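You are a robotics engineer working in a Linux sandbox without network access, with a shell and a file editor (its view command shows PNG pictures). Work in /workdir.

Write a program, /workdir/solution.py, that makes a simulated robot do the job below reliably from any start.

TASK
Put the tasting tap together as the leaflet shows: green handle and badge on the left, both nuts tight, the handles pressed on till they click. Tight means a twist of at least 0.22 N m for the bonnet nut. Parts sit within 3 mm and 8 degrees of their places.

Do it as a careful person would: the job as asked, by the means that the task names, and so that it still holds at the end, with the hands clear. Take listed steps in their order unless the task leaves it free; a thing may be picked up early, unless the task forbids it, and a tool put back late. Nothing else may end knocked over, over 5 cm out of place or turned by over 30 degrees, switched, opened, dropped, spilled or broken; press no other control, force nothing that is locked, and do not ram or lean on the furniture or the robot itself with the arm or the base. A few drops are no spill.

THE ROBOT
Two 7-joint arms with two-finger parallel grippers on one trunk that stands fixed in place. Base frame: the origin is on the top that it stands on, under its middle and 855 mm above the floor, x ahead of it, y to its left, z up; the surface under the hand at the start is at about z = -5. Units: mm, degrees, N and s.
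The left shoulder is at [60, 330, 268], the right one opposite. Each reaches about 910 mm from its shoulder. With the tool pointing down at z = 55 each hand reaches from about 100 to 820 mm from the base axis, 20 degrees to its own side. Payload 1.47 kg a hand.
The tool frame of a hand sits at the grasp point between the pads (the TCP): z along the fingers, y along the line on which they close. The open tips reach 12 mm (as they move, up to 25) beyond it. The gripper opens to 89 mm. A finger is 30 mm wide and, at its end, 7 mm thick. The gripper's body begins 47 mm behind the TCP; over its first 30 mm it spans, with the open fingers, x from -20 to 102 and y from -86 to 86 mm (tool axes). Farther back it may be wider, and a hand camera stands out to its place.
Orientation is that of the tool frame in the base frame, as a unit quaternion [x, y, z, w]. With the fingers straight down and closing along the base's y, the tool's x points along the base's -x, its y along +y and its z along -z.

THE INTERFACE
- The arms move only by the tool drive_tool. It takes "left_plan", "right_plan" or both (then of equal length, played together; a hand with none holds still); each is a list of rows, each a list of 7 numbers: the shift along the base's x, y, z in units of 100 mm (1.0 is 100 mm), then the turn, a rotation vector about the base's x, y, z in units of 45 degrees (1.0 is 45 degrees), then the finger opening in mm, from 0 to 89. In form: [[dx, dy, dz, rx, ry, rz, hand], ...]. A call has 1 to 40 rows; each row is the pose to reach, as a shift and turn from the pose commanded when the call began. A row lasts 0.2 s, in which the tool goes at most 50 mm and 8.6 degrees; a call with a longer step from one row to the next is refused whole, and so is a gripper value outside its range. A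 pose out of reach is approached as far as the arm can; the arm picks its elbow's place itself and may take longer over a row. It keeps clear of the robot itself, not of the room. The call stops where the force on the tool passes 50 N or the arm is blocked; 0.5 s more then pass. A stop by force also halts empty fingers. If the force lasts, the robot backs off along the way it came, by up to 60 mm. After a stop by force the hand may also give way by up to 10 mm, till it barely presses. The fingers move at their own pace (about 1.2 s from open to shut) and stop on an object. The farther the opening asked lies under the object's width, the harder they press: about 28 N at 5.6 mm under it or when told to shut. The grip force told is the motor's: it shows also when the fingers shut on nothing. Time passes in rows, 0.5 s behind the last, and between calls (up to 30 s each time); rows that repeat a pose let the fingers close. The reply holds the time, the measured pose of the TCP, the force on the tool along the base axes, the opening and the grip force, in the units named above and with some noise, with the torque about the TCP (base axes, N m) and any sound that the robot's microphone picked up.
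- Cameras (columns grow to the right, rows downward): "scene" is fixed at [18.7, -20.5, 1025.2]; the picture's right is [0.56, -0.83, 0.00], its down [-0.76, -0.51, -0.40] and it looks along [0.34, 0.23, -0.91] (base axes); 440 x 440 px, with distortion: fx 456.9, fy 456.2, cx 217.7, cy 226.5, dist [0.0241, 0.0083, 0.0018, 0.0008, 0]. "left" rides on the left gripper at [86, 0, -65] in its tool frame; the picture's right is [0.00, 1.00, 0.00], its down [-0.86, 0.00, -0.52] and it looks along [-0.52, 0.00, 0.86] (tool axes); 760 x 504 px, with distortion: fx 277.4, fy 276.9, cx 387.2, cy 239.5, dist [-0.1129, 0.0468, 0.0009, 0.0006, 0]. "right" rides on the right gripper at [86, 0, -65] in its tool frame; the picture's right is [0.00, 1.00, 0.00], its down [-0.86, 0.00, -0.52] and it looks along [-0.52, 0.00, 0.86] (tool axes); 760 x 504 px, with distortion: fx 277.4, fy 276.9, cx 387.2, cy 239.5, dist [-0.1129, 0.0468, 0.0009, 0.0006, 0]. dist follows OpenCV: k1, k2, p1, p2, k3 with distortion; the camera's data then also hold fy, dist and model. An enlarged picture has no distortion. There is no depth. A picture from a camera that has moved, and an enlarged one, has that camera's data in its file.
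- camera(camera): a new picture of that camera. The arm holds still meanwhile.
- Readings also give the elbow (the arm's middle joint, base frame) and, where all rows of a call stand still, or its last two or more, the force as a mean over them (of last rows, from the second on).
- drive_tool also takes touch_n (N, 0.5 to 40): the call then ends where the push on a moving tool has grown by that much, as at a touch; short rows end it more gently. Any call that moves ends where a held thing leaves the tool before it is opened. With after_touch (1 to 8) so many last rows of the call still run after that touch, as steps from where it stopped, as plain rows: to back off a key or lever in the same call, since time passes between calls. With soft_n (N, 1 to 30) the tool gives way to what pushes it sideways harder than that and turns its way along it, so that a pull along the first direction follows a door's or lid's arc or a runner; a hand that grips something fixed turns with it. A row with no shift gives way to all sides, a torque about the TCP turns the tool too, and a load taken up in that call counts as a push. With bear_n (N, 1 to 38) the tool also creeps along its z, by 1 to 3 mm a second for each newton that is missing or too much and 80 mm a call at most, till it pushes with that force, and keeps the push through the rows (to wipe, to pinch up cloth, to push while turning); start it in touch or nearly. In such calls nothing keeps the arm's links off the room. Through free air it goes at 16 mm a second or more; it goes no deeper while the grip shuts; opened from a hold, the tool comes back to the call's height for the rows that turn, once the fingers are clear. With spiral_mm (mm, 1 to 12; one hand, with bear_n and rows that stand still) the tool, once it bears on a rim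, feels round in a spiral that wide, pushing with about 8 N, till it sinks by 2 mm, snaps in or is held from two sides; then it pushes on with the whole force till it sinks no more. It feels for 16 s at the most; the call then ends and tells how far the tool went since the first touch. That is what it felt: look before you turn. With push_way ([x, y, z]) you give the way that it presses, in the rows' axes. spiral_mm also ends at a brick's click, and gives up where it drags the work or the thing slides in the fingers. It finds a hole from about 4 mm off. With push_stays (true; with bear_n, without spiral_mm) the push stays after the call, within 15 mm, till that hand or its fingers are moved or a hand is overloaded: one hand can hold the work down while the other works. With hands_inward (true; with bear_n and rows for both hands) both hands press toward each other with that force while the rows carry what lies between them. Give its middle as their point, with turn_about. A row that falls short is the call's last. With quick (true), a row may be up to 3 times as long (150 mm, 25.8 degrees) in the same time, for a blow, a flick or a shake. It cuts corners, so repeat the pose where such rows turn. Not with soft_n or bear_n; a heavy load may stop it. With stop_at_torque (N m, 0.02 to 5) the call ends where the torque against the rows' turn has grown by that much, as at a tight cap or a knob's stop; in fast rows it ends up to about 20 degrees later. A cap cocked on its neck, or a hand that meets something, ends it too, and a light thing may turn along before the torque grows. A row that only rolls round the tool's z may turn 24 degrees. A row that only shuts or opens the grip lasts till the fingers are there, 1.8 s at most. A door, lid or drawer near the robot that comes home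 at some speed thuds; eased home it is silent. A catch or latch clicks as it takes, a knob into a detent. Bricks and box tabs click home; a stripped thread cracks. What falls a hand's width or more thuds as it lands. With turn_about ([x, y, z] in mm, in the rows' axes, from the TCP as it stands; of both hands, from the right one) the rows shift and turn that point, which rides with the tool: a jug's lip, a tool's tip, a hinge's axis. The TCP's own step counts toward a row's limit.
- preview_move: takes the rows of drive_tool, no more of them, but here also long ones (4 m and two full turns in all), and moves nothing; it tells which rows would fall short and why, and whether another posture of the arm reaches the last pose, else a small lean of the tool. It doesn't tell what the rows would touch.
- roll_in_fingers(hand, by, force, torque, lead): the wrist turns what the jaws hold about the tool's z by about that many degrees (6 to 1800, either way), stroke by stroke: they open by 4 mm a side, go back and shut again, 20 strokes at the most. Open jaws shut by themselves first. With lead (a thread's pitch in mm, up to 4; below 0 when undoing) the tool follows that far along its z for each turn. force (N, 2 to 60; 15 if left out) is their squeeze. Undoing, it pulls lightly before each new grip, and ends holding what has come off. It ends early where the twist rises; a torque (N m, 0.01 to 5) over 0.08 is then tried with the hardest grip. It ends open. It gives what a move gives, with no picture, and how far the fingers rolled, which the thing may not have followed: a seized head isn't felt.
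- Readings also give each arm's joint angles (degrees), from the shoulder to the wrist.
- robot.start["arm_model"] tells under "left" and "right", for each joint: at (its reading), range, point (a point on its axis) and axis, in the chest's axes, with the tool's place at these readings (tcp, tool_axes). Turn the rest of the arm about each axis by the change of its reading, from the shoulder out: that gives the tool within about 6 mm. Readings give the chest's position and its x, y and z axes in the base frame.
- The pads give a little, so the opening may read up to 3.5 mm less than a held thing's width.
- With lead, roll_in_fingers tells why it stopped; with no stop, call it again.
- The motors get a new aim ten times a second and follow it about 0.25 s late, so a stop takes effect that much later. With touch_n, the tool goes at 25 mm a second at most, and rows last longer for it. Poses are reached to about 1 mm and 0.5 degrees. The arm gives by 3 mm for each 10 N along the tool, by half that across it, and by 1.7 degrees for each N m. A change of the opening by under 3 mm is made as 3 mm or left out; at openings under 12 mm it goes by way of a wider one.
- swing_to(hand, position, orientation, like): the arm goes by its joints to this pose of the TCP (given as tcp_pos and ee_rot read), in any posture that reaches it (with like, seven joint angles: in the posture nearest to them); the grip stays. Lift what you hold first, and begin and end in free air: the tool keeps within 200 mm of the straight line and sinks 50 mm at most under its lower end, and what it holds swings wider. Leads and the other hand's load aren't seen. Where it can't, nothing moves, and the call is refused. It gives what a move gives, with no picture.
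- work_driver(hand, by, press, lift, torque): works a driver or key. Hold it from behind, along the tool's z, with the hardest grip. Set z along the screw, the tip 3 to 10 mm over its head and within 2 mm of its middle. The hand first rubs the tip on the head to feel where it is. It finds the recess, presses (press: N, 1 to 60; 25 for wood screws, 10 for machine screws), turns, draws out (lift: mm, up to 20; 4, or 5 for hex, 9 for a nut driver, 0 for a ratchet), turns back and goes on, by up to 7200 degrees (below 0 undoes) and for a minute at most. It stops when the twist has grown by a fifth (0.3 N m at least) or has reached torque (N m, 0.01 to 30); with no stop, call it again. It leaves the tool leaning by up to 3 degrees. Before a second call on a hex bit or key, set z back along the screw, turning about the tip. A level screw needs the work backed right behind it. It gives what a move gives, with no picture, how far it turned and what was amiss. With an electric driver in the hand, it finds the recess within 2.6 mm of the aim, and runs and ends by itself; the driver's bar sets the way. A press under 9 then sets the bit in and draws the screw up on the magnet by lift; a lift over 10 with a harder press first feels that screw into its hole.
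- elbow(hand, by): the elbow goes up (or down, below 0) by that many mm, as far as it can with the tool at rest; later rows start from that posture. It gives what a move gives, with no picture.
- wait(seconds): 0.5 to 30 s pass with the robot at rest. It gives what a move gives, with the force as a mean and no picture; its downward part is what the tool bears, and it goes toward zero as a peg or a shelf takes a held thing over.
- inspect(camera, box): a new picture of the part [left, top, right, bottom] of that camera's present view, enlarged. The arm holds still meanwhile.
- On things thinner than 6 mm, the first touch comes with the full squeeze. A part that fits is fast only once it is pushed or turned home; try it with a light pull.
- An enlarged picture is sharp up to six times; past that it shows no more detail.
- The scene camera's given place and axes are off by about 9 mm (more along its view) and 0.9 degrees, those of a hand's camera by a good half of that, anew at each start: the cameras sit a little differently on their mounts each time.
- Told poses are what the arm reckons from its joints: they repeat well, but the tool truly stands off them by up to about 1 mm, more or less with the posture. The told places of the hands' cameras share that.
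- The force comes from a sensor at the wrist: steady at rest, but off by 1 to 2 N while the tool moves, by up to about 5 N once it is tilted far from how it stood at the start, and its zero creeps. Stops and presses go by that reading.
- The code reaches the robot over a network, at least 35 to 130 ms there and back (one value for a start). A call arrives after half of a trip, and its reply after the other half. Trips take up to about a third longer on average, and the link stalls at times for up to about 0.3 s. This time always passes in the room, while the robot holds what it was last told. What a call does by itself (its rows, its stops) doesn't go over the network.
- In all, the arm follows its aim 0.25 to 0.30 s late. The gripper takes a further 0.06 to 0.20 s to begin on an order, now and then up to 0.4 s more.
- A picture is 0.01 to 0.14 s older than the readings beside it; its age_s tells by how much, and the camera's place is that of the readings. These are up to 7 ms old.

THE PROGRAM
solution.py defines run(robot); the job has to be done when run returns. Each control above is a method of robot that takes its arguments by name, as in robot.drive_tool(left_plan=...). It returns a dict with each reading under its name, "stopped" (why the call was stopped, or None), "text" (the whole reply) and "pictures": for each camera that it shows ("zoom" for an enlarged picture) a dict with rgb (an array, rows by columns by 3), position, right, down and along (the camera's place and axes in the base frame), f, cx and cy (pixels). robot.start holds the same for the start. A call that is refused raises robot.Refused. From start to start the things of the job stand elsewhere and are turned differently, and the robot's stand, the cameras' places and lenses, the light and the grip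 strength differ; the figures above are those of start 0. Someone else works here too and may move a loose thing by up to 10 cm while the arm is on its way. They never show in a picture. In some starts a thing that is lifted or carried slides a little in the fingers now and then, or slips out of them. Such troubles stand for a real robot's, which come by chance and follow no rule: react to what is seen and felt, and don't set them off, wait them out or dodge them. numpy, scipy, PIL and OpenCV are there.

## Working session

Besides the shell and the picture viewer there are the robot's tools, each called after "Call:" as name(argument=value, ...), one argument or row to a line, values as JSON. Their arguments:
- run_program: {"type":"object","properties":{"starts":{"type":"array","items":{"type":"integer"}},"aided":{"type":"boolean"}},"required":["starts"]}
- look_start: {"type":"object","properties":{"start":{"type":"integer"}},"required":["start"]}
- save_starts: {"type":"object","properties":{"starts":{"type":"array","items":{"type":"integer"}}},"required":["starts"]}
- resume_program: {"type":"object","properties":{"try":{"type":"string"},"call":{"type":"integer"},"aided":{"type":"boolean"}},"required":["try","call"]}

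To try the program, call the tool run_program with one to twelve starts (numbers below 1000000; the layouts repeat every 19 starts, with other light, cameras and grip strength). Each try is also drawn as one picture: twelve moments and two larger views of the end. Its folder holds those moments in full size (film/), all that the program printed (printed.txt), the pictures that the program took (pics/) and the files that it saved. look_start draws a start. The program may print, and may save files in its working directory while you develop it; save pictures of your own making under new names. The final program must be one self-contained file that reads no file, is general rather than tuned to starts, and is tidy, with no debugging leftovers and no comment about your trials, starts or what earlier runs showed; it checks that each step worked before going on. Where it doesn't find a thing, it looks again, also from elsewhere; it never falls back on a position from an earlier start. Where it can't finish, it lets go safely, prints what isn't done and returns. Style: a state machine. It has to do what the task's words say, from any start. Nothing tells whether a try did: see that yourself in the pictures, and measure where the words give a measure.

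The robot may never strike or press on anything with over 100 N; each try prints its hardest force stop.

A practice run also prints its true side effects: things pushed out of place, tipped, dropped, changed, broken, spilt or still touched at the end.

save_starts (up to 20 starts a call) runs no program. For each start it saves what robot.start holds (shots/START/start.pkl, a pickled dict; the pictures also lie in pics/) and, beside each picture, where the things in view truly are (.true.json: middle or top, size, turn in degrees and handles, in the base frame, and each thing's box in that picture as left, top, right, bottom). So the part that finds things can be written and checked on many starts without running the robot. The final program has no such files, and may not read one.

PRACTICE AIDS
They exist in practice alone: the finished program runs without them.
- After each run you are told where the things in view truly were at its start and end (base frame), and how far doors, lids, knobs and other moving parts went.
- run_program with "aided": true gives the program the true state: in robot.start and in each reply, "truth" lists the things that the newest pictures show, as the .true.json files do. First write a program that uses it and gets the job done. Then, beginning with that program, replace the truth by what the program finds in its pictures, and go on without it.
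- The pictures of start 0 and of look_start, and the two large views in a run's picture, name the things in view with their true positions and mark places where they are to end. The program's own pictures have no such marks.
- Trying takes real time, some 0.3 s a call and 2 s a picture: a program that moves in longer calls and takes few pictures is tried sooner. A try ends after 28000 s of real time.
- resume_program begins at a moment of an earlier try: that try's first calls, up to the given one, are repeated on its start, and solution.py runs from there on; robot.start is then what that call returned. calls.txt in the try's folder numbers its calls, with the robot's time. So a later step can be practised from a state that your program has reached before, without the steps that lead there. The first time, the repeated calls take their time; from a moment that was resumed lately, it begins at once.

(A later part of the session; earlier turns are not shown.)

```bash
cd /workdir && cat src/p6_job.py
```

```text
# ---------------------------------------------------------------- the job

LOOKOUTS = [(20, 265, 90), (30, 200, 10), (-40, 110, 165)]      # x, y and the camera's heading; mirrored for the right arm
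# How far a part may be shifted and turned in the fingers
FIRM, SLID, SWUNG = (0.4, 0.3, 0.4, 0.3, 0.4, 0.3), (3, 0.5, 4, 0.4, 0.8, 0.4), (5, 1, 6, 4, 12, 4)


class State(Enum):
    SURVEY = auto()
    CALIBRATE = auto()
    FIND = auto()
    APPROACH = auto()
    GRASP = auto()
    CARRY = auto()
    INSERT = auto()
    CHECK = auto()
    TIGHTEN = auto()
    PRESS = auto()
    SET_DOWN = auto()
    RECOVER = auto()
    FINISH = auto()
    DONE = auto()


class Job:
    """The state machine. Each state is a method that returns the next state; any trouble leads to RECOVER."""
    PATIENCE = 12       # troubles in one step after which the job is given up

    def __init__(self, robot):
        self.robot = robot
        self.arms = {side: Arm(robot, side) for side in ("right", "left")}
        self.arm = self.arms["right"]       # the arm at work
        self.todo, self.done, self.loose = leaflet(), [], []
        self.first_views = {}               # what each calibrated arm saw from its lookouts before anything was moved
        self.take = self.grip = None        # how the part in work is taken, and the tool's pose in its frame
        self.holding = False
        self.begin_step()

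    def begin_step(self):
        self.troubles, self.offered, self.fastened = 0, False, False

    def run(self):
        state = State.SURVEY
        while state is not State.DONE:
            try:
                state = getattr(self, state.name.lower())()
            except (Trouble, self.robot.Refused) as trouble:
                print(f"{state.name}: {trouble}")
                self.troubles += 1
                state = State.RECOVER
            if state is not State.DONE and self.troubles > self.PATIENCE + 4 * (state in (State.RECOVER, State.SET_DOWN)):
                state = State.FINISH

    # What the states share

    @property
    def step(self):
        return self.todo[0]

    @property
    def play(self):
        """How far a seat may be off its known place. The tower stands loose, so after troubles it is sought more widely."""
        return 1 + min(self.troubles, 6) / 2

    def other(self, arm):
        return self.arms["left" if arm.side == "right" else "right"]

    def assembly(self, arm, but=None):
        """Balls that cover what sits on top of the tower, but for that on one tap."""
        seated = self.done + (self.todo[:1] if self.offered and not self.holding else [])
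        balls = [moved(step.seat, step.shape.balls) for step in seated if step.shape is not GRID and (but is None or step.tap != but)]
        return moved(arm.tower, np.concatenate(balls + [moved(TAPS[side] @ shift(z=COLLAR_Z), COLLAR.balls) for side in TAPS if side != but]))

    def planner(self, part=None, tap=None, arm=None):
        """A planner that avoids everything but the given part with its holder, and what is on the given tap."""
        arm = arm or self.arm
        holders = moved(arm.tower, HOLDER_BALLS)
        if part is not None and angle(part.pose[:3, 2], UP) < 10:
            holders = holders[np.linalg.norm(holders[:, :2] - part.pose[:2, 3], axis=1) > 6]
        loose = [other.balls for other in self.loose if other is not part]
        return Planner(arm, self.other(arm), np.concatenate([holders, self.assembly(arm, tap), *loose]), self.troubles)

    def go(self, paths, penalty=0.0, tap=None):
        """Takes the hand to the start of the best of some paths in the tower's frame. Gives that path's index, or None."""
        arm = self.arm
        load, opening, margin = (self.load(self.grip), arm.release, -1) if self.holding else (None, arm.width, 1)
        choices = self.planner(tap=tap).choices(arm.tower @ np.array(paths), [opening], penalty, margin)
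        for _, index, q in sorted(choices, key=lambda choice: choice[0] + apart(arm.q, choice[2]))[:12]:
            if self.planner().travel(q, load):
                return index
        return None

    def reach(self, paths):
        """Takes either empty hand to the start of one of some paths to the seat, and gives that path."""
        for arm in (self.arm, self.other(self.arm)):
            self.use(arm)
            index = self.go(paths, tap=self.step.tap)
            if index is not None:
                return arm.tower @ np.array(paths[index])
        raise Trouble(f"no hand finds a way to the {self.step.name}")

    def look_out(self, index):
        """Takes the arm at work to one of the places from which it sees its half of the board. It parks at the first."""
        arm, (x, y, spin) = self.arm, LOOKOUTS[index]
        poses = [shift(x, arm.sign * y - 15, z) @ turn(z=arm.sign * spin) @ turn(x=180) for z in (400, 340)]
        if np.linalg.norm(step_between(arm.tool, arm.tower @ poses[0])) > 3 and self.go([[pose] for pose in poses], np.array([0, 9])) is None:
            raise Trouble(f"the {arm.side} arm finds no way to its lookout")

    def use(self, arm):
        if arm is not self.arm:
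            self.look_out(0)
            self.arm = arm

    def ways_to_take(self, arm, parts):
        """The ways in which an arm can take one of the parts to its seat, and those in which it can only move it."""
        step, direct, others = self.step, [], []
        for room, part in product((20, 9), parts):
            if not direct or direct[0].cost > 7:
                takes = self.planner(part, arm=arm).takes(part, step.handling, room)
                direct += self.planner(part, step.tap, arm).transfers(takes, arm.tower @ step.seat, step.handling)
                others += takes[:12:3]
                direct.sort(key=lambda take: take.cost)
        return direct, sorted(others, key=lambda take: take.cost)

    def prospect(self, part):
        """The cost of taking a part to its seat with the arm at work."""
        return min((take.cost for take in self.ways_to_take(self.arm, [part])[0]), default=50)

    def load(self, grip):
        """Balls that cover the part, in the frame of the tool that holds it."""
        return moved(inv(grip), self.step.shape.balls)

    def measure_grip(self, *sigmas):
        """Finds how the part sits in the fingers."""
        arm = self.arm
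        arm.settle()
        fit = arm.measure(self.step.shape, arm.tool @ inv(self.grip), *sigmas, pivot=arm.tool @ shift(z=18))
        if fit.edges < 0.45 or arm.width < 3:
            raise Trouble(f"the {self.step.name} isn't seen in the fingers")
        self.grip = inv(fit.pose) @ arm.tool

    def measure_seat(self):
        """The seat's pose, as the camera sees it from where the hand is. Notes it if the tower has moved."""
        seat = self.arm.tower @ self.step.seat
        if self.step.landmark is None:
            return seat
        shape, height = self.step.landmark
        fit = self.arm.measure(shape, seat @ shift(z=height), (0.8 * self.play, 0.8 * self.play, 0.15, 0, 0, 0))
        offset = place(fit.pose) - along(seat, height)
        if fit.edges < 0.5 or np.linalg.norm(offset) > 2.5 * self.play:
            return seat
        if fit.edges > 0.7 and np.linalg.norm(offset) > 2:
            for arm in self.arms.values():
                arm.tower = shift(*offset) @ arm.tower
        return shift(*offset) @ seat

    def feel_in(self, goal, enough):
        """Lowers the held part gently till the tool is at goal, giving way to what guides it. Tells whether it got there."""
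        arm, idle, aside = self.arm, self.arm.force, np.zeros(3)
        for _ in range(4):
            before = arm.tool[2, 3]
            arm.line(shift(*aside) @ shift(z=-1.5) @ goal, 2, touch=5)
            if arm.tool[2, 3] - goal[2, 3] < enough or arm.tool[2, 3] > before - 0.5:
                break
            aside += 0.2 * (arm.force - idle) * [1, 1, 0]
        if arm.tool[2, 3] - goal[2, 3] > enough and self.troubles and not self.step.handling.squeeze:
            arm.bear(10, spiral_mm=3)
        return arm.tool[2, 3] - goal[2, 3] < enough

    def let_go(self, way_out):
        self.arm.grip(self.arm.release)
        self.holding = False
        for pose in way_out:
            self.arm.line(pose, 15)

    def upright_grips(self, pose):
        """Of the grips that can't be told from the present one, those in which the tool is steepest with the part at pose."""
        grips = self.step.handling.alike(self.grip)
        slopes = angle((pose @ grips)[:, :3, 2], -UP)
        return grips[slopes < slopes.min() + 3], slopes.min()

    def resting_places(self):
        """Where the held part could be put for a new grip: its free holders, and the spots with most room for it and the hand."""
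        arm, shape, planner = self.arm, self.step.shape, self.planner()
        places = [Part(shape, arm.tower @ shift(*spot), IN_HOLDER) for spot in HOLDERS.get(shape, ()) if shape.middle > TALL]
        places = [part for part in places if all(ball_gap(part.balls, other.balls) > 0 for other in self.loose)]
        spots = np.array(list(product(range(-120, 101, 10), arm.sign * np.arange(140, 301, 20), [0])))
        for tilt, way in product([tilt for tilt, _ in shape.rests if shape.middle * tilt[2, 2] < TALL], range(0, 360, 30)):
            poses = twist(np.c_[spots, 0 * spots]) @ shape.resting(tilt, way)
            outline, poses = apply(poses, shape.extent), arm.tower @ poses
            flat = (within(outline, BOARD, -15) & ~within(outline, BASE, 5) & (outline[..., 0] < RAIL - 5)).all(1)
            room = np.where(flat, ball_gap(moved(poses, shape.balls), planner.balls), 0)
            hand_room = planner.hand_gaps(poses @ self.upright_grips(poses[0])[0][0], arm.release)[1]
            merit = np.minimum(room, 45) + 3 * np.minimum(hand_room, 15) + spots[:, 0] / 50
            places += [Part(shape, poses[i], RESTING) for i in np.argsort(-merit) if room[i] > 6][:15:7]
        return places

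    # The states

    def survey(self):
        """Finds the board, and takes both hands to its ends."""
        views = [View(self.robot.camera(camera="scene")["pictures"]["scene"])] + [arm.camera() for arm in self.arms.values()]
        tower, score = find_board(views)
        if score < 0.15:
            self.arm.line(shift(x=-20) @ self.arm.aim @ turn(z=10))
            raise Trouble("the work board isn't seen")
        for self.arm in self.arms.values():
            self.arm.tower, self.arm.opening = tower, 40.0
            through_frame = max((inv(tower) @ self.arm.tool)[1, 3] - 240, 0)
            self.arm.line(shift(*(-through_frame * tower[:3, 1])) @ self.arm.aim)
            self.look_out(0)
        ends = {arm: arm.camera() for arm in self.arms.values()}
        tower, _ = find_board([*views[1:], *ends.values()])
        for arm, view in ends.items():
            arm.tower, arm.gains = tower, arm.gains / colour_cast(view, tower)
        self.first_views = {}
        return State.CALIBRATE

    def calibrate(self):
        """Measures the tower and the camera's mount and looks round, with one arm after the other."""
        self.use(next(arm for arm in self.arms.values() if arm not in self.first_views))
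        arm, calibration = self.arm, Calibration(self.arm)
        for spin, roll, pitch in ((170, 0, 0), (100, -35, 0), (10, -10, -25), (60, 20, -10), (140, -10, -30), (50, -20, 20), (90, 0, 0)):
            poses = [[shift(-30, 0, 192) @ turn(arm.sign * roll * share, pitch * share) @ turn(z=arm.sign * spin + more)
                      @ turn(x=180) @ shift(z=-95)] for share in (1, 0.7, 0.4, 0) for more in (0, -15, 15)]
            if self.go(poses, np.repeat([0, 2, 4, 6], 3)) is not None:
                calibration.look()
            if len(calibration.looks) >= 5 and calibration.error < 2:
                break
        else:
            raise Trouble(f"the {arm.side} camera doesn't see the taps well")
        views = {}
        for index in reversed(range(len(LOOKOUTS))):
            self.look_out(index)
            views[index] = arm.camera()
        self.first_views[arm] = views
        return State.FIND if len(self.first_views) == 2 else State.CALIBRATE

    def find(self):
        """Looks for all loose parts, from one lookout after the other till the wanted one is among them."""
        wanted, shapes = self.step.shape, [step.shape for step in self.todo]
        first = self.arms["left" if wanted in LEFT_PARTS else "right"]
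        self.loose, seen = [part for part in self.loose if part.shape is not wanted], []
        for index, arm in product(np.roll(range(len(LOOKOUTS)), -(self.troubles // 3)), (first, self.other(first))):
            self.use(arm)
            self.look_out(index)
            search = Search(arm, arm.camera(), self.first_views[arm][index], np.r_[moved(arm.tower, np.r_[TOWER, BOTTLES]), self.assembly(arm)])
            for shape in sorted(dict.fromkeys(shapes), key=lambda shape: PLAINNESS.index(shape.colour)):
                if shape is wanted:
                    seen += search.parts(shape, shapes.count(shape))
                elif (shape in LEFT_PARTS) == (arm.side == "left"):
                    parts = search.parts(shape, shapes.count(shape))
                    parts += [replace(part, score=min(part.score, CLEAR)) for part in self.loose if part.shape is shape]
                    self.loose = [part for part in self.loose if part.shape is not shape] + clearest(parts, shapes.count(shape))
            if any(part.score > CLEAR for part in seen):
                seen = [part for part in seen if part.score > CLEAR]
                break
        if not seen:
            self.offered = True
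            raise Trouble(f"the {self.step.name} isn't found")
        self.loose += clearest(seen, shapes.count(wanted))
        return State.APPROACH

    def approach(self):
        """Takes the open hand over a part, with a grip that suits the seat or else one that gets the part elsewhere."""
        parts, spare = [part for part in self.loose if part.shape is self.step.shape], []
        sign = np.sign(np.mean([(inv(self.arm.tower) @ part.pose)[1, 3] for part in parts]))
        for arm in sorted(self.arms.values(), key=lambda arm: -sign * arm.sign) + [None]:
            takes, others = self.ways_to_take(arm, parts) if arm else (spare, [])
            spare = spare + others
            for take in takes[:12]:
                if arm is None or self.planner(take.part, arm=arm).route(take.q, take.then, take.hold.width, self.load(take.grip)):
                    self.use(take.arm)
                    self.arm.grip(take.opening)
                    if self.planner().travel(take.q):
                        self.take = take
                        return State.GRASP
        raise Trouble(f"the {self.step.name} is out of reach")

    def grasp(self):
        """Measures the part from close by and once more on the way down, takes it and lifts it."""
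        step, arm, take, part = self.step, self.arm, self.take, self.take.part
        for stage in (1, 3):
            seen, planned = Closeup(arm, [part]).part(), part.pose
            if seen is None or seen.score < CLEAR - 0.01 * self.troubles - 0.04:
                raise Trouble(f"the {step.name} is no longer where it was")
            part.pose, part.sigma, way = seen.pose, seen.sigma, way_down(seen.pose @ take.grip)
            if np.linalg.norm(step_between(planned @ take.grip, way[-1])) > 7:
                self.troubles += 1
                return State.APPROACH
            arm.line(way[stage], 4, touch=5)
            if np.linalg.norm(place(arm.tool) - place(way[stage])) > 3:
                raise Trouble(f"something is in the way of the {step.name}")
        arm.grip(step.handling.squeeze)
        if not 0.6 * take.hold.width < arm.width < take.hold.width + 5:
            self.let_go(way[:1])
            raise Trouble(f"the fingers missed the {step.name}")
        self.holding, self.grip = True, inv(part.pose) @ arm.tool
        self.loose.remove(part)
        if arm.line(way[1], 6) or arm.line(way[0]):
            raise Trouble(f"the {step.name} didn't come along")
        return State.CARRY

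    def carry(self):
        """Takes the part to the start of its way in, if the grip allows that."""
        step = self.step
        self.measure_grip(SLID, SWUNG)
        self.offered, grips = True, step.handling.alike(self.grip)
        ways = [way_in(step.seat, step.handling, grip) for grip in grips]
        index = self.go(ways, step.handling.reversal(grips, self.grip), step.tap) if self.take.hold.seats else None
        if index is None:
            self.troubles += 1
            return State.SET_DOWN
        self.grip = grips[index]
        return State.INSERT

    def insert(self):
        """Lines the part up with its seat by sight, feels it in and lets go."""
        step, arm, handling = self.step, self.arm, self.step.handling
        arm.sounds, seat = "", self.measure_seat()
        self.measure_grip(FIRM, SLID, SWUNG)
        way = [seat @ shift(*mark) @ self.grip for mark in handling.way_in]
        if any(arm.line(pose, 4, touch=5) for pose in way):
            raise Trouble(f"the {step.name} met something on its way in")
        if not self.feel_in(seat @ shift(z=handling.proud) @ self.grip, handling.enough):
            raise Trouble(f"the {step.name} doesn't go in")
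        self.let_go(way[::-1])
        return State.CHECK

    def check(self):
        """Looks whether the part is on its seat, if need be from other sides too, and whether it is still to be fastened."""
        step, play = self.step, self.play
        seat, proud = self.arm.tower @ step.seat, step.handling.proud
        over = shift(step.seat[0, 3], step.seat[1, 3], max(step.seat[2, 3] + 140, 310))
        for spin in (None, 170, 90):
            if spin and self.go([[over @ turn(z=self.arm.sign * spin + more) @ turn(x=180)] for more in (0, -20, 20)]) is None:
                continue
            fit = self.arm.measure(step.shown, seat @ shift(z=0 if self.fastened else proud),
                                   (play, play, 1, 1, 1, 2), (play, play, 5, 2, 2, 2))
            x, y, height = apply(inv(seat) @ fit.pose, [step.shown.middle * UP])[0] - step.shown.middle * UP
            if fit.good and np.hypot(x, y) < 1 + 2 * play and -3 < height < proud + 3 and angle(fit.pose[:3, 2], UP) < 8:
                break
        else:
            self.offered = self.fastened = False
            raise Trouble(f"the {step.name} isn't on its seat")
        if proud and not (self.fastened and height < 3):
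            self.troubles += self.fastened
            return State.TIGHTEN if step.shape is NUT else State.PRESS
        self.done.append(self.todo.pop(0))
        self.begin_step()
        return State.FIND if self.todo else State.FINISH

    def tighten(self):
        """Screws the nut down till the wrist feels the torque."""
        rest = self.step.seat @ shift(z=self.step.handling.proud)
        above, *_, hold = self.reach([[rest @ turn(z=spin + roll) @ shift(z=z) @ turn(x=180)
                                       for z, roll in ((95, 0), (28, -65), (28, 65), (28, 0))] for spin in ALL_ROUND])
        arm, nut, play = self.arm, self.arm.tower @ rest, 0.7 * self.play
        arm.grip(52)
        fit = arm.measure(NUT, nut, (play, play, 0.3, 0, 0, 0), (play, play, 4, 0, 0, 0))
        if not fit.good or arm.line(fit.pose @ inv(nut) @ hold, 5, touch=6):
            raise Trouble(f"the fingers don't get round the {self.step.name}")
        for _ in range(4):
            stopped = arm.read(self.robot.roll_in_fingers(hand=arm.side, by=1260, force=15, torque=NUT_TORQUE, lead=THREAD_PITCH))
            if stopped or arm.tool[2, 3] < hold[2, 3] - 12:
                break
        arm.aim, arm.opening = arm.tool, arm.width
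        arm.lift(above[2, 3] - arm.tool[2, 3])
        if "torque asked for" not in str(stopped):
            raise Trouble(f"the {self.step.name} didn't come tight ({stopped})")
        self.fastened = True
        return State.CHECK

    def press(self):
        """Presses the handle down with the shut fingers, harder and harder till it clicks."""
        top = self.step.seat @ shift(z=85 + fingertip(0))
        _, touch = self.reach([[top @ turn(z=spin) @ shift(z=z) @ turn(x=180) for z in (20, -5)] for spin in ALL_ROUND])
        arm = self.arm
        arm.grip(0)
        arm.line(touch, 2, touch=4)
        for force in (22, 30, 38, 38):
            arm.bear(force)
            arm.drive([(0, 0, -0.5 * min(self.troubles, 4), 0, 0, 0)] * 2)
            if "snap" in arm.sounds or "click" in arm.sounds:
                self.fastened = True
                break
        arm.lift(40)
        arm.aim = arm.tool
        arm.grip(40)
        if not self.fastened:
            raise Trouble(f"the {self.step.name} didn't click")
        return State.CHECK

    def set_down(self):
        """Puts the part down, if possible where it can be taken with a grip that suits its seat."""
        arm, options = self.arm, []
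        for rest in self.resting_places():
            grips, slope = self.upright_grips(rest.pose)
            grips = grips[:None if rest.sigma == IN_HOLDER else 1]
            releases = [(0, 0), (4, 0), (10, 0)] + [(0, tip) for tip in (35, 55, 75) if rest.shape is GRID and tip < slope - 20]
            paths = np.array([way_down(shift(z=drop) @ tipped(rest, grip, tip)) for drop, tip in releases for grip in grips])
            choices = self.planner(rest).choices(paths, [arm.width, arm.release], np.repeat(np.dot(releases, [0.5, 0.1]), len(grips)))
            options += [(cost + apart(arm.q, q) + angle(rest.pose[:3, 2], UP) / 60, rest, paths[i], q) for cost, i, q in choices[:1]]
        options = sorted(options, key=lambda option: option[0])[:24:2]
        for _, rest, way, q in sorted(options, key=lambda option: option[0] + self.prospect(option[1])):
            if self.planner().travel(q, self.load(self.grip)):
                if not self.feel_in(way[-1], 4 if rest.sigma == IN_HOLDER else 15):
                    raise Trouble(f"the {self.step.name} can't be put down here")
                self.let_go(way[:1])
                self.offered = False
                return State.FIND
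        raise Trouble(f"there is no place to put the {self.step.name} down")

    def recover(self):
        """Backs off, and goes on from what the hand holds."""
        arm, squeeze = self.arm, self.step.handling.squeeze
        arm.aim = arm.tool
        if len(self.first_views) < 2:
            return State.SURVEY
        self.planner(self.take and self.take.part, self.step.tap).back_off()
        self.holding = self.holding and arm.width > max(squeeze + 0.3, 2)
        if self.holding:
            return State.SET_DOWN if self.troubles % 4 == 0 or self.troubles >= self.PATIENCE else State.CARRY
        arm.grip(max(arm.opening, 40))
        return State.CHECK if self.offered else State.FIND

    def finish(self):
        """Takes the hands clear and tells what is left."""
        try:
            self.look_out(0)
        except (Trouble, self.robot.Refused) as trouble:
            print(f"FINISH: {trouble}")
        print("Not done: " + ", ".join(step.name for step in self.todo) if self.todo else "The tap is assembled.")
        return State.DONE


def run(robot):
    Job(robot).run()
```

```bash
cd /workdir && cat src/p0_geom.py src/p1_kit.py
```

```text
"""Assembles the tasting tap: drip grid, levers, seal rings, bonnet nuts, badges, handles.

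Parts are found by their colour and measured by fitting their outlines to enlarged pictures of the
hand cameras. Grasps and arm postures are chosen with a model of the arms and of the work place.
Poses are 4 x 4 matrices in the base frame; units are mm, degrees and newtons.
"""
from dataclasses import dataclass, field, replace
from enum import Enum, auto
from functools import cached_property
from itertools import pairwise, product
from operator import itemgetter

import cv2
import numpy as np
from scipy.optimize import least_squares
from scipy.spatial.transform import Rotation

# ---------------------------------------------------------------- geometry

EYE = np.eye(4)
UP = np.array([0.0, 0.0, 1.0])


def twist(v):
    """Pose(s) from a shift and a rotation vector."""
    v = np.asarray(v, float)
    m = np.tile(EYE, v.shape[:-1] + (1, 1))
    turns = Rotation.from_rotvec(v[..., 3:].reshape(-1, 3), degrees=True)
    m[..., :3, :3] = turns.as_matrix().reshape(v.shape[:-1] + (3, 3))
    m[..., :3, 3] = v[..., :3]
    return m


def shift(x=0.0, y=0.0, z=0.0):
    return twist([x, y, z, 0, 0, 0])


def turn(x=0.0, y=0.0, z=0.0):
    return twist([0, 0, 0, x, y, z])


def inv(m):
    return np.linalg.inv(m)


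def place(m):
    return m[..., :3, 3]


def apply(m, points):
    return np.asarray(points, float) @ np.swapaxes(m[..., :3, :3], -1, -2) + m[..., None, :3, 3]


def along(m, z):
    """The point at height z on a pose's own axis."""
    return place(m) + z * m[..., :3, 2]


def unit(v):
    return v / np.maximum(np.linalg.norm(v, axis=-1, keepdims=True), 1e-9)


def wrap(degrees):
    return (degrees + 180) % 360 - 180


def heading(v):
    return np.degrees(np.arctan2(v[..., 1], v[..., 0]))


def angle(a, b):
    return np.degrees(np.arccos(np.clip(np.sum(a * b, -1), -1, 1)))


def step_between(a, b):
    """Shift and rotation vector, in the base's axes, that lead from pose a to pose b."""
    return np.r_[place(b) - place(a), Rotation.from_matrix(b[:3, :3] @ a[:3, :3].T).as_rotvec(degrees=True)]


def stepped(m, step):
    out = turn(*step[3:]) @ m
    out[:3, 3] = place(m) + step[:3]
    return out


def spread(a, b, spacing, least=2):
    """Evenly spaced points from a to b."""
    return np.linspace(a, b, max(least, int(np.linalg.norm(np.subtract(b, a)) / spacing) + 2))


def hoops(*circles, count=8):
    """Points on circles round the z axis, given as (radius, z)."""
    a = np.arange(count) * 2 * np.pi / count
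    return np.concatenate([np.c_[r * np.cos(a), r * np.sin(a), np.full(count, z)] for r, z in circles])


class Lathe:
    """A turned body: its outline as (radius, z) pairs, its sharp rims and the radius of its bore."""

    def __init__(self, outline, rims, bore=0.0, at=EYE):
        self.outline, self.rims, self.bore, self.at = np.array(outline, float), rims, bore, at

    def edges(self, eye):
        """Points on the rims and on the silhouette seen from eye, and the edges' directions there."""
        eye = apply(inv(self.at), [eye])[0]
        points, ways = [], []
        for r, z in self.rims:
            a = np.linspace(0, 2 * np.pi, int(24 + 2 * r), endpoint=False)
            points.append(np.c_[r * np.cos(a), r * np.sin(a), np.full_like(a, z)])
            ways.append(np.c_[-np.sin(a), np.cos(a), 0 * a])
        for (r0, z0), (r1, z1) in pairwise(self.outline):
            cos = (r0 + (r1 - r0) / (z1 - z0) * (eye[2] - z0)) / max(np.hypot(*eye[:2]), 1e-6)
            for side in (-1, 1) if abs(cos) < 0.95 else ():
                a = np.arctan2(eye[1], eye[0]) + side * np.arccos(cos)
                ends = np.array([[r * np.cos(a), r * np.sin(a), z] for r, z in ((r0, z0), (r1, z1))])
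                points.append(spread(*ends, 2.5, 10 if z1 - z0 > 5 else 4)[1:-1])
                ways.append(np.tile(unit(ends[1] - ends[0]), (len(points[-1]), 1)))
        return apply(self.at, np.concatenate(points)), np.concatenate(ways) @ self.at[:3, :3].T

    def hides(self, points, eye):
        points, eye = apply(inv(self.at), points), apply(inv(self.at), [eye])
        p = points[:, None] + unit(eye - points)[:, None] * np.geomspace(0.4, 90, 30)[:, None]
        r = np.hypot(p[..., 0], p[..., 1])
        outer = np.interp(p[..., 2], self.outline[:, 1], self.outline[:, 0], left=0, right=0)
        return ((r < outer - 0.1) & (r > self.bore - 0.1)).any(1)

    def dots(self, spacing):
        return apply(self.at, hoops(*np.concatenate([spread(a, b, spacing) for a, b in pairwise(self.outline)]), count=16))


class Block:
    """A box between two corners."""
    DENSITY = 6, 8      # spacing and least number of the points on an edge

    def __init__(self, low, high):
        self.low, self.high = np.minimum(low, high).astype(float), np.maximum(low, high).astype(float)

    def sides(self):
        corners = list(product(*zip(self.low, self.high)))
        return sorted({(a, b) for a in corners for b in corners if a < b and sum(np.not_equal(a, b)) == 1})

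    @cached_property
    def wire(self):
        rows = [spread(a, b, *self.DENSITY)[1:-1] for a, b in self.sides()]
        return np.concatenate(rows), np.concatenate([np.tile(unit(r[1] - r[0]), (len(r), 1)) for r in rows])

    def edges(self, eye):
        return self.wire

    def hides(self, points, eye):
        way = unit(eye - points) + 1e-9
        a, b = (self.low - points) / way, (self.high - points) / way
        return np.maximum(a, b).min(1) > np.maximum(np.minimum(a, b).max(1), 0) + 0.2

    def dots(self, spacing):
        return np.unique(np.concatenate([spread(a, b, spacing) for a, b in self.sides()]), axis=0)


class Slat(Block):
    """A flat box, of which only the face towards the eye shows clear edges."""
    DENSITY = 11, 5

    def edges(self, eye):
        points, ways = self.wire
        near = points[:, 2] == np.clip(eye[2], self.low[2], self.high[2])
        return points[near], ways[near]


def fingertip(width):
    """How far the finger tips reach beyond the TCP at an opening."""
    return np.sqrt(55 ** 2 - ((width - 18) / 2) ** 2) - 30


def fingers(width):
    """Pads, finger backs and knuckles in the tool frame."""
    tip, y = fingertip(width), width / 2
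    knuckle = np.interp(width, [0, 30, 89], [55, 70, 86])
    return [Block((-x, side * y0, z0), (x, side * y1, z1)) for side in (-1, 1) for x, y0, y1, z0, z1 in (
        (15, y, y + 7, tip - 10, tip), (15, y, y + 14, tip - 42, tip - 10),
        (18, y + 6, y + 30, tip - 60, tip - 36), (18, y + 20, knuckle, -85, tip - 55))]


PALM = Block((-20, -53, -165), (26, 53, -47))
HAND = [PALM, Block((-59, -22, -130), (-20, 22, -86)), Block((76, -15, -106), (114, 15, -66)), Block((26, -8, -140), (80, 8, -98))]
HAND_BALLS = np.array([(0, 0, -10, 60), (0, 0, -75, 90), (0, 0, -135, 65), (90, 0, -90, 35)], float)


# ---------------------------------------------------------------- the kit
# The tower's frame has its origin on the board under the tower, x away from the robot and y to the left.

ALL_ROUND = tuple(range(0, 360, 15))


@dataclass(eq=False)
class Shape:
    """What a thing looks like. Its frame has its foot at the origin and z along its axis."""
    colour: str
    bodies: list
    core: np.ndarray                                # points that show its colour from any side
    balls: np.ndarray                               # (x, y, z, radius), covering it
    rests: list = field(default_factory=list)       # ways it can lie on a flat top: (tilt, turns about the vertical)
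    perches: list = field(default_factory=list)     # the same for where it lies on an edge or leans
    echoes: list = field(default_factory=list)      # moves after which it looks much the same
    grain: float = 0.3                              # its finest detail that counts
    lying: object = None                            # what it looks like on its side, if that differs

    def __post_init__(self):
        self.balls = np.array(self.balls, float)
        self.middle = self.core[:, 2].mean()
        self.extent = np.concatenate([body.dots(20) for body in self.bodies])
        self.size = np.ptp(self.extent, axis=0).max()

    def look(self, pose):
        return self.lying if self.lying and abs(pose[2, 2]) < 0.7 else self

    def resting(self, tilt, way):
        """The pose in which it lies on z = 0 with its core over the origin, tilted and then turned about the vertical."""
        pose = turn(z=way) @ tilt @ shift(z=-self.middle)
        return shift(z=-apply(pose, self.extent)[:, 2].min()) @ pose


@dataclass(eq=False)
class Part:
    """A loose part, by how much it may differ from this pose, and how well it was seen."""
    shape: Shape
    pose: np.ndarray
    sigma: tuple
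    score: float = 0.0

    @property
    def middle(self):
        return along(self.pose, self.shape.middle)

    @property
    def balls(self):
        return moved(self.pose, self.shape.balls)


def rod(a, b, radius, spacing=1.1):
    centres = spread(a, b, spacing * radius)
    return np.c_[centres, np.full(len(centres), radius)]


def moved(pose, balls):
    centres = apply(pose, balls[:, :3])
    return np.concatenate([centres, np.broadcast_to(balls[:, 3:], centres.shape[:-1] + (1,))], -1)


def handle_shape(colour):
    body = Lathe([(8.85, 0), (8.9, 18.2), (13.45, 70), (13.35, 77.7), (8.87, 83.8)], [(8.85, 0), (8.9, 18.2), (8.87, 83.8)])
    return Shape(colour, [body], hoops((7, 24), (8, 40), (10, 56), (11.5, 72), (8, 82)),
                 [(0, 0, z, r) for z, r in ((5, 10), (17, 10), (30, 11), (44, 12.5), (58, 13.5), (73, 15))],
                 [(EYE, [0]), (turn(y=86), range(0, 360, 10))], [(turn(y=tilt), ALL_ROUND) for tilt in (70, 110)],
                 [shift(z=100) @ turn(x=180)])


def badge_shape(colour):
    face = shift(z=40.4) @ turn(y=90)
    disc = Lathe([(22.7, -4), (23.4, -3), (23.4, 3), (22.7, 4)], [(22.9, -4), (22.9, 4)], at=face)
    return Shape(colour, [disc, Block((-3, -8, 0), (3, 8, 19))], apply(face, hoops((21.5, -2), (19, 2))),
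                 np.c_[np.r_[apply(face, hoops((17, 0))), [(0, 0, 40), (0, 0, 8)]], np.full(10, 8)],
                 [(turn(y=90), range(0, 360, 30))], [(tilt, range(0, 360, 20)) for tilt in (turn(x=60), turn(y=50))],
                 [face @ turn(z=spin) @ inv(face) for spin in range(30, 360, 30)])


SLATS = np.linspace(-80.5, 80.5, 15)
COLLAR = Shape("brass", [Lathe([(10.9, 0), (10.9, 16)], [(10.9, 16), (8.15, 16)], 8.3)], hoops((9.6, 16), (9.6, 12)), [(0, 0, 7, 13)])
COLLARS = Shape("brass", [Lathe([(10.9, 0), (10.9, 16)], [(10.9, 16), (8.15, 16)], 8.3, shift(y=y)) for y in (-57.5, 57.5)],
                np.concatenate([COLLAR.core + [0, y, 0] for y in (-57.5, 57.5)]), [])
GRID = Shape("black", [Slat((-37, y - 3, 5), (37, y + 3, 10)) for y in SLATS] + [Block((x, -84, 0), (x + 7, 84, 5)) for x in (-37, 30)]
             + [Block((-15, -4, 10), (15, 4, 30))], np.array(list(product((-32, 0, 32), SLATS, [8]))),
             list(product((-27, -9, 9, 27), np.linspace(-74, 74, 9), [5], [12])) + [(0, 0, 18, 16)],
             [(EYE, range(-90, 90, 10)), (turn(x=166), ALL_ROUND)], [(tilt, ALL_ROUND) for tilt in (turn(x=18), turn(y=45), turn(y=90))],
             [shift(y=y) for y in (-23, -11.5, 11.5, 23)] + [shift(x=-5), shift(x=5), shift(z=15) @ turn(x=180)], 0.5)
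SHINE = Shape("white", [Lathe([(5, 0), (5, 30), (3.2, 31), (3.2, 74.9)], [(4.5, 0), (2.6, 74.9)])],       # its flanks mirror the ground
              hoops((3, 4), (3, 16), (3, 28), (1.5, 45), (1.5, 60), (1.5, 72)), [])
LEVER = Shape("steel", [Lathe([(4.5, 0), (6.27, 1.5), (6.27, 29.8), (3.94, 31.9), (3.94, 71.5), (2.6, 74.9)],
                              [(6.27, 1.5), (6.27, 29.8), (3.94, 31.9), (2.6, 74.9)])],
              hoops((5.3, 31), (2, 45), (2, 60), (2, 75)), np.r_[rod((0, 0, 5), (0, 0, 28), 7.5), rod((0, 0, 36), (0, 0, 71), 5)],
              [(EYE, [0]), (turn(y=90), range(0, 360, 10))], [], [shift(z=75) @ turn(x=180), shift(z=-12), shift(z=12)], lying=SHINE)
STEM = Shape("steel", [Lathe([(3.94, 32), (3.94, 71.5), (2.6, 74.9)], [(2.6, 74.9)])], hoops((2, 45), (2, 60), (2, 75)), [])
SLOT = Shape("steel", [Block((-x, -y, 14), (x, y, 14)) for x, y in ((7.05, 12.25), (4.85, 9.85))], hoops((6, 14)), [])
RING = Shape("red", [Lathe([(9.73, 0), (9.73, 6)], [(9.73, 0), (9.73, 6), (5.27, 6)], 5.4)], hoops((8.5, 6), (7, 6), (8.5, 2)),
             [(0, 0, 1, 10.5)], [(EYE, [0])], [(turn(y=90), range(0, 180, 30))])
NUT = Shape("brass", [Lathe([(17.1, 0), (17.1, 20)], [(17.1, 0), (17.1, 20), (4.57, 20), (11, 0), (12.3, 0)], 4.7)],
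            hoops((15, 20), (8, 20), (15, 6)), [(0, 0, 8, 19)], [(EYE, [0]), (turn(y=90), ALL_ROUND), (turn(y=180), [0])],
            [(turn(y=25), [way]) for way in (90, 180, 270)], [shift(z=20) @ turn(x=180)])
HANDLES = {colour: handle_shape(colour) for colour in ("green", "white")}
BADGES = {colour: badge_shape(colour) for colour in ("green", "white")}

TAPS = {"left": shift(-30, 57.5), "right": shift(-30, -57.5)}
SLOTS = {"left": shift(60, 27, 190), "right": shift(60, -27, 190)}
COLOURS = {"left": "green", "right": "white"}
TRAY = shift(-55.5, 0, 12)
COLLAR_Z, LEVER_Z, RING_Z, NUT_Z, HANDLE_Z = 176, 160, 192, 182, 217
BOARD = (-165, -340), (155, 340)
BOARD_COLOUR = (0.77, 1.0, 1.25)
BASE = (-100, -100), (100, 100)
RAIL = 140
CUPS, RING_PEGS = [(-10, 190, 0), (-10, 280, 0)], [(-95, 190, 12), (-95, 280, 12)]
RACKS, HANDLE_PEGS = [(90, -170, 0), (90, -255, 0)], [(-10, -170, 0), (-10, -255, 0)]
HOLDERS = {LEVER: CUPS, RING: RING_PEGS, **dict.fromkeys(BADGES.values(), RACKS), **dict.fromkeys(HANDLES.values(), HANDLE_PEGS)}
HOLDER_BALLS = np.array([(x, y, z, r) for spots, z, r in ((CUPS, 8, 16), (RING_PEGS, 8, 10), (RACKS, 8, 15), (HANDLE_PEGS, 8, 6), (HANDLE_PEGS, 18, 6))
                         for x, y, _ in spots], float)
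LEFT_PARTS = (GRID, LEVER, RING)        # laid out on the left of the tower
THREAD_PITCH, NUT_TORQUE = 2.0, 0.32
TALL = 25       # a part with its core higher than this stands only upright, and safely only in a holder


@dataclass(eq=False)
class Hold:
    """A way to hold a part: the tool's pose in the part's frame, the width between the pads and a cost."""
    grip: np.ndarray
    width: float
    cost: float
    seats: bool = True      # whether the part can be put in like this


def holds(width, leans, *pads, skews=(EYE,), best=-4, seats=True):
    """Holds across a part's axis, leaning either way (below 0 the camera is low), and skewed about where the pads touch.
    Each of pads gives that height on the part, how far it lies from the finger tips and from their middle line, and a cost."""
    return [Hold(shift(z=height) @ skew @ turn(x=180) @ turn(y=lean) @ shift(-aside, 0, bite - fingertip(width)),
                 width, cost + abs(lean - best) / 25, seats)
            for (height, bite, offset, cost), skew in product(pads, skews)
            for aside, lean in product({offset, -offset}, {*leans, *(-a for a in leans)})]


@dataclass(eq=False)
class Handling:
    """How a kind of part is taken and put in."""
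    holds: list
    spins: tuple            # turns about its axis that leave it as it is
    way_in: list            # places that it passes on its way to the seat, from the seat
    enough: float = 2.0     # how far above its resting place it may be let go
    proud: float = 0.0      # how far above its seat it rests till it is fastened
    squeeze: float = 0.0    # the opening asked for while it is held

    def alike(self, grip):
        """The grips that can't be told from this one."""
        return np.array([turn(z=spin) @ grip for spin in self.spins])

    def reversal(self, grips, taken):
        """A cost for putting a part that isn't round in with its back to the front."""
        return 4.0 * (self.spins != ALL_ROUND) * (np.abs(grips - taken).max((-1, -2)) > 0.1)


ACROSS_GRID = [shift(y=y) @ turn(z=90) for y in (-70, 70, -35, 35)]
TAKE_GRID = Handling(holds(8, (12, 16), (24, 4.5, 13, 0)) + holds(8, (6,), (24, 8, 19, 1)) + holds(8, (0,), (24, 10, 23, 2.5))
                     + holds(8, (0,), (24, 10, 0, 0), seats=False) + holds(8, (35, 55), (24, 5, 10, 0), seats=False)
                     + holds(74, (0, 180), (5, 3, 0, 0), skews=ACROSS_GRID, seats=False)
                     + [hold for hold in holds(74, (20, 45, 105, 120, 135, 160), (5, 3, 12, 0), skews=ACROSS_GRID[:2], seats=False)
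                        if hold.grip[1, 2] * hold.grip[1, 3] < 0]
                     + holds(10, (0, 30), (5, 12, 0, 1), seats=False,
                             skews=[shift(x, y) @ turn(y=3 * x) @ turn(z=90) for x, y in product((-30, 30), (-40, 0, 40))]),
                     (0, 180), [(-44, 0, 80), (0, 0, 50)], enough=3)
TAKE_LEVER = Handling(holds(8, (0, 15, 30), (62, 12, 0, 0)) + holds(8, (45, 60), (50, 3, 12, 0), (68, 3, 12, 1))
                      + holds(8, (90,), (52, 3.5, 0, 0), (75, 3.5, 0, 1)) + holds(12.5, (90,), (15, 3.5, 0, 0), seats=False)
                      + holds(12.5, (60, 120, 140), (20, 3, 12, 0), seats=False),
                      ALL_ROUND, [(0, 0, 56)], enough=4)
TAKE_RING = Handling(holds(19, (0, 10, 20, 30, 38), (3, 5, 0, 0), (3, 2, 0, 0.5), (3, 1.5, 11, 1.5), (3, 0.5, 12, 2))
                     + holds(19, (50,), (3, 3, 11, 2), (3, 1, 12.5, 2)), ALL_ROUND, [(0, 0, 60)], enough=12, squeeze=18)
TAKE_NUT = Handling(holds(34.5, (0, 12, 24, 45), (13, 9, 0, 0), (15, 5, 0, 0.4), (12, 9, 6, 0.6))
                    + holds(34.5, (45, 60, 90, 120, 135), (10, 6, 9, 0.5)), ALL_ROUND, [(0, 0, 66)], proud=6)
TAKE_BADGE = Handling(holds(8, (0, 12, 24, 40), (46, 12, 0, 0), skews=[turn(z=90)], best=-24)
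                      + holds(8, (60, 85, 110, 135), (40.4, 6, 0, 1), skews=[turn(z=90)])
                      + holds(47, (40, 55, 70, 90, 110, 125, 140), (40.4, 1.5, 12, 3), skews=[turn(x=a) for a in range(-45, 46, 15)]),
                      (0, 180), [(0, 0, 36)])
TAKE_HANDLE = Handling(holds(26.5, (0, 12, 24), (72, 20, 0, 0)) + holds(26.5, (45, 58, 72), (72, 7, 8, 0), (55, 5, 9, 1.5))
                       + holds(26.5, (86,), *((z, 8, 0, abs(z - 70) / 20) for z in (81, 72, 62, 50, 38)))
                       + holds(22, (86, 116, 135), (30, 5, 0, 0), (12, 5, 0, 1), (30, 4, 10, 0), seats=False)
                       + holds(84, (0, 7.5), *((42, bite, aside, 6 - bite) for bite, aside in ((1, 0), (1, 7), (-1, 7), (-3, 7))),
                               skews=[turn(x=90), turn(x=-90)], seats=False),
                       ALL_ROUND, [(0, 0, 36)], enough=4, proud=1)


@dataclass(eq=False)
class Step:
    name: str
    shape: Shape
    handling: Handling
    seat: np.ndarray        # where the part ends, in the tower's frame
    landmark: tuple = None  # the shape that shows where the seat is, and its height over the seat
    tap: str = None

    @property
    def shown(self):
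        """What is seen of the part on its seat."""
        return STEM if self.shape is LEVER else self.shape


def leaflet():
    """The steps in the leaflet's order."""
    steps = [Step("drip grid", GRID, TAKE_GRID, TRAY)]
    for name, shape, handling, z, below, below_z in (("lever", LEVER, TAKE_LEVER, LEVER_Z, COLLAR, COLLAR_Z),
                                                     ("seal ring", RING, TAKE_RING, RING_Z, COLLAR, COLLAR_Z),
                                                     ("bonnet nut", NUT, TAKE_NUT, NUT_Z, RING, RING_Z)):
        steps += [Step(f"{side} {name}", shape, handling, TAPS[side] @ shift(z=z), (below, below_z - z), side) for side in TAPS]
    steps += [Step(f"{colour} badge", BADGES[colour], TAKE_BADGE, SLOTS[side], (SLOT, 0)) for side, colour in COLOURS.items()]
    return steps + [Step(f"{colour} handle", HANDLES[colour], TAKE_HANDLE, TAPS[side] @ shift(z=HANDLE_Z), (NUT, NUT_Z - HANDLE_Z), side)
                    for side, colour in COLOURS.items()]
```

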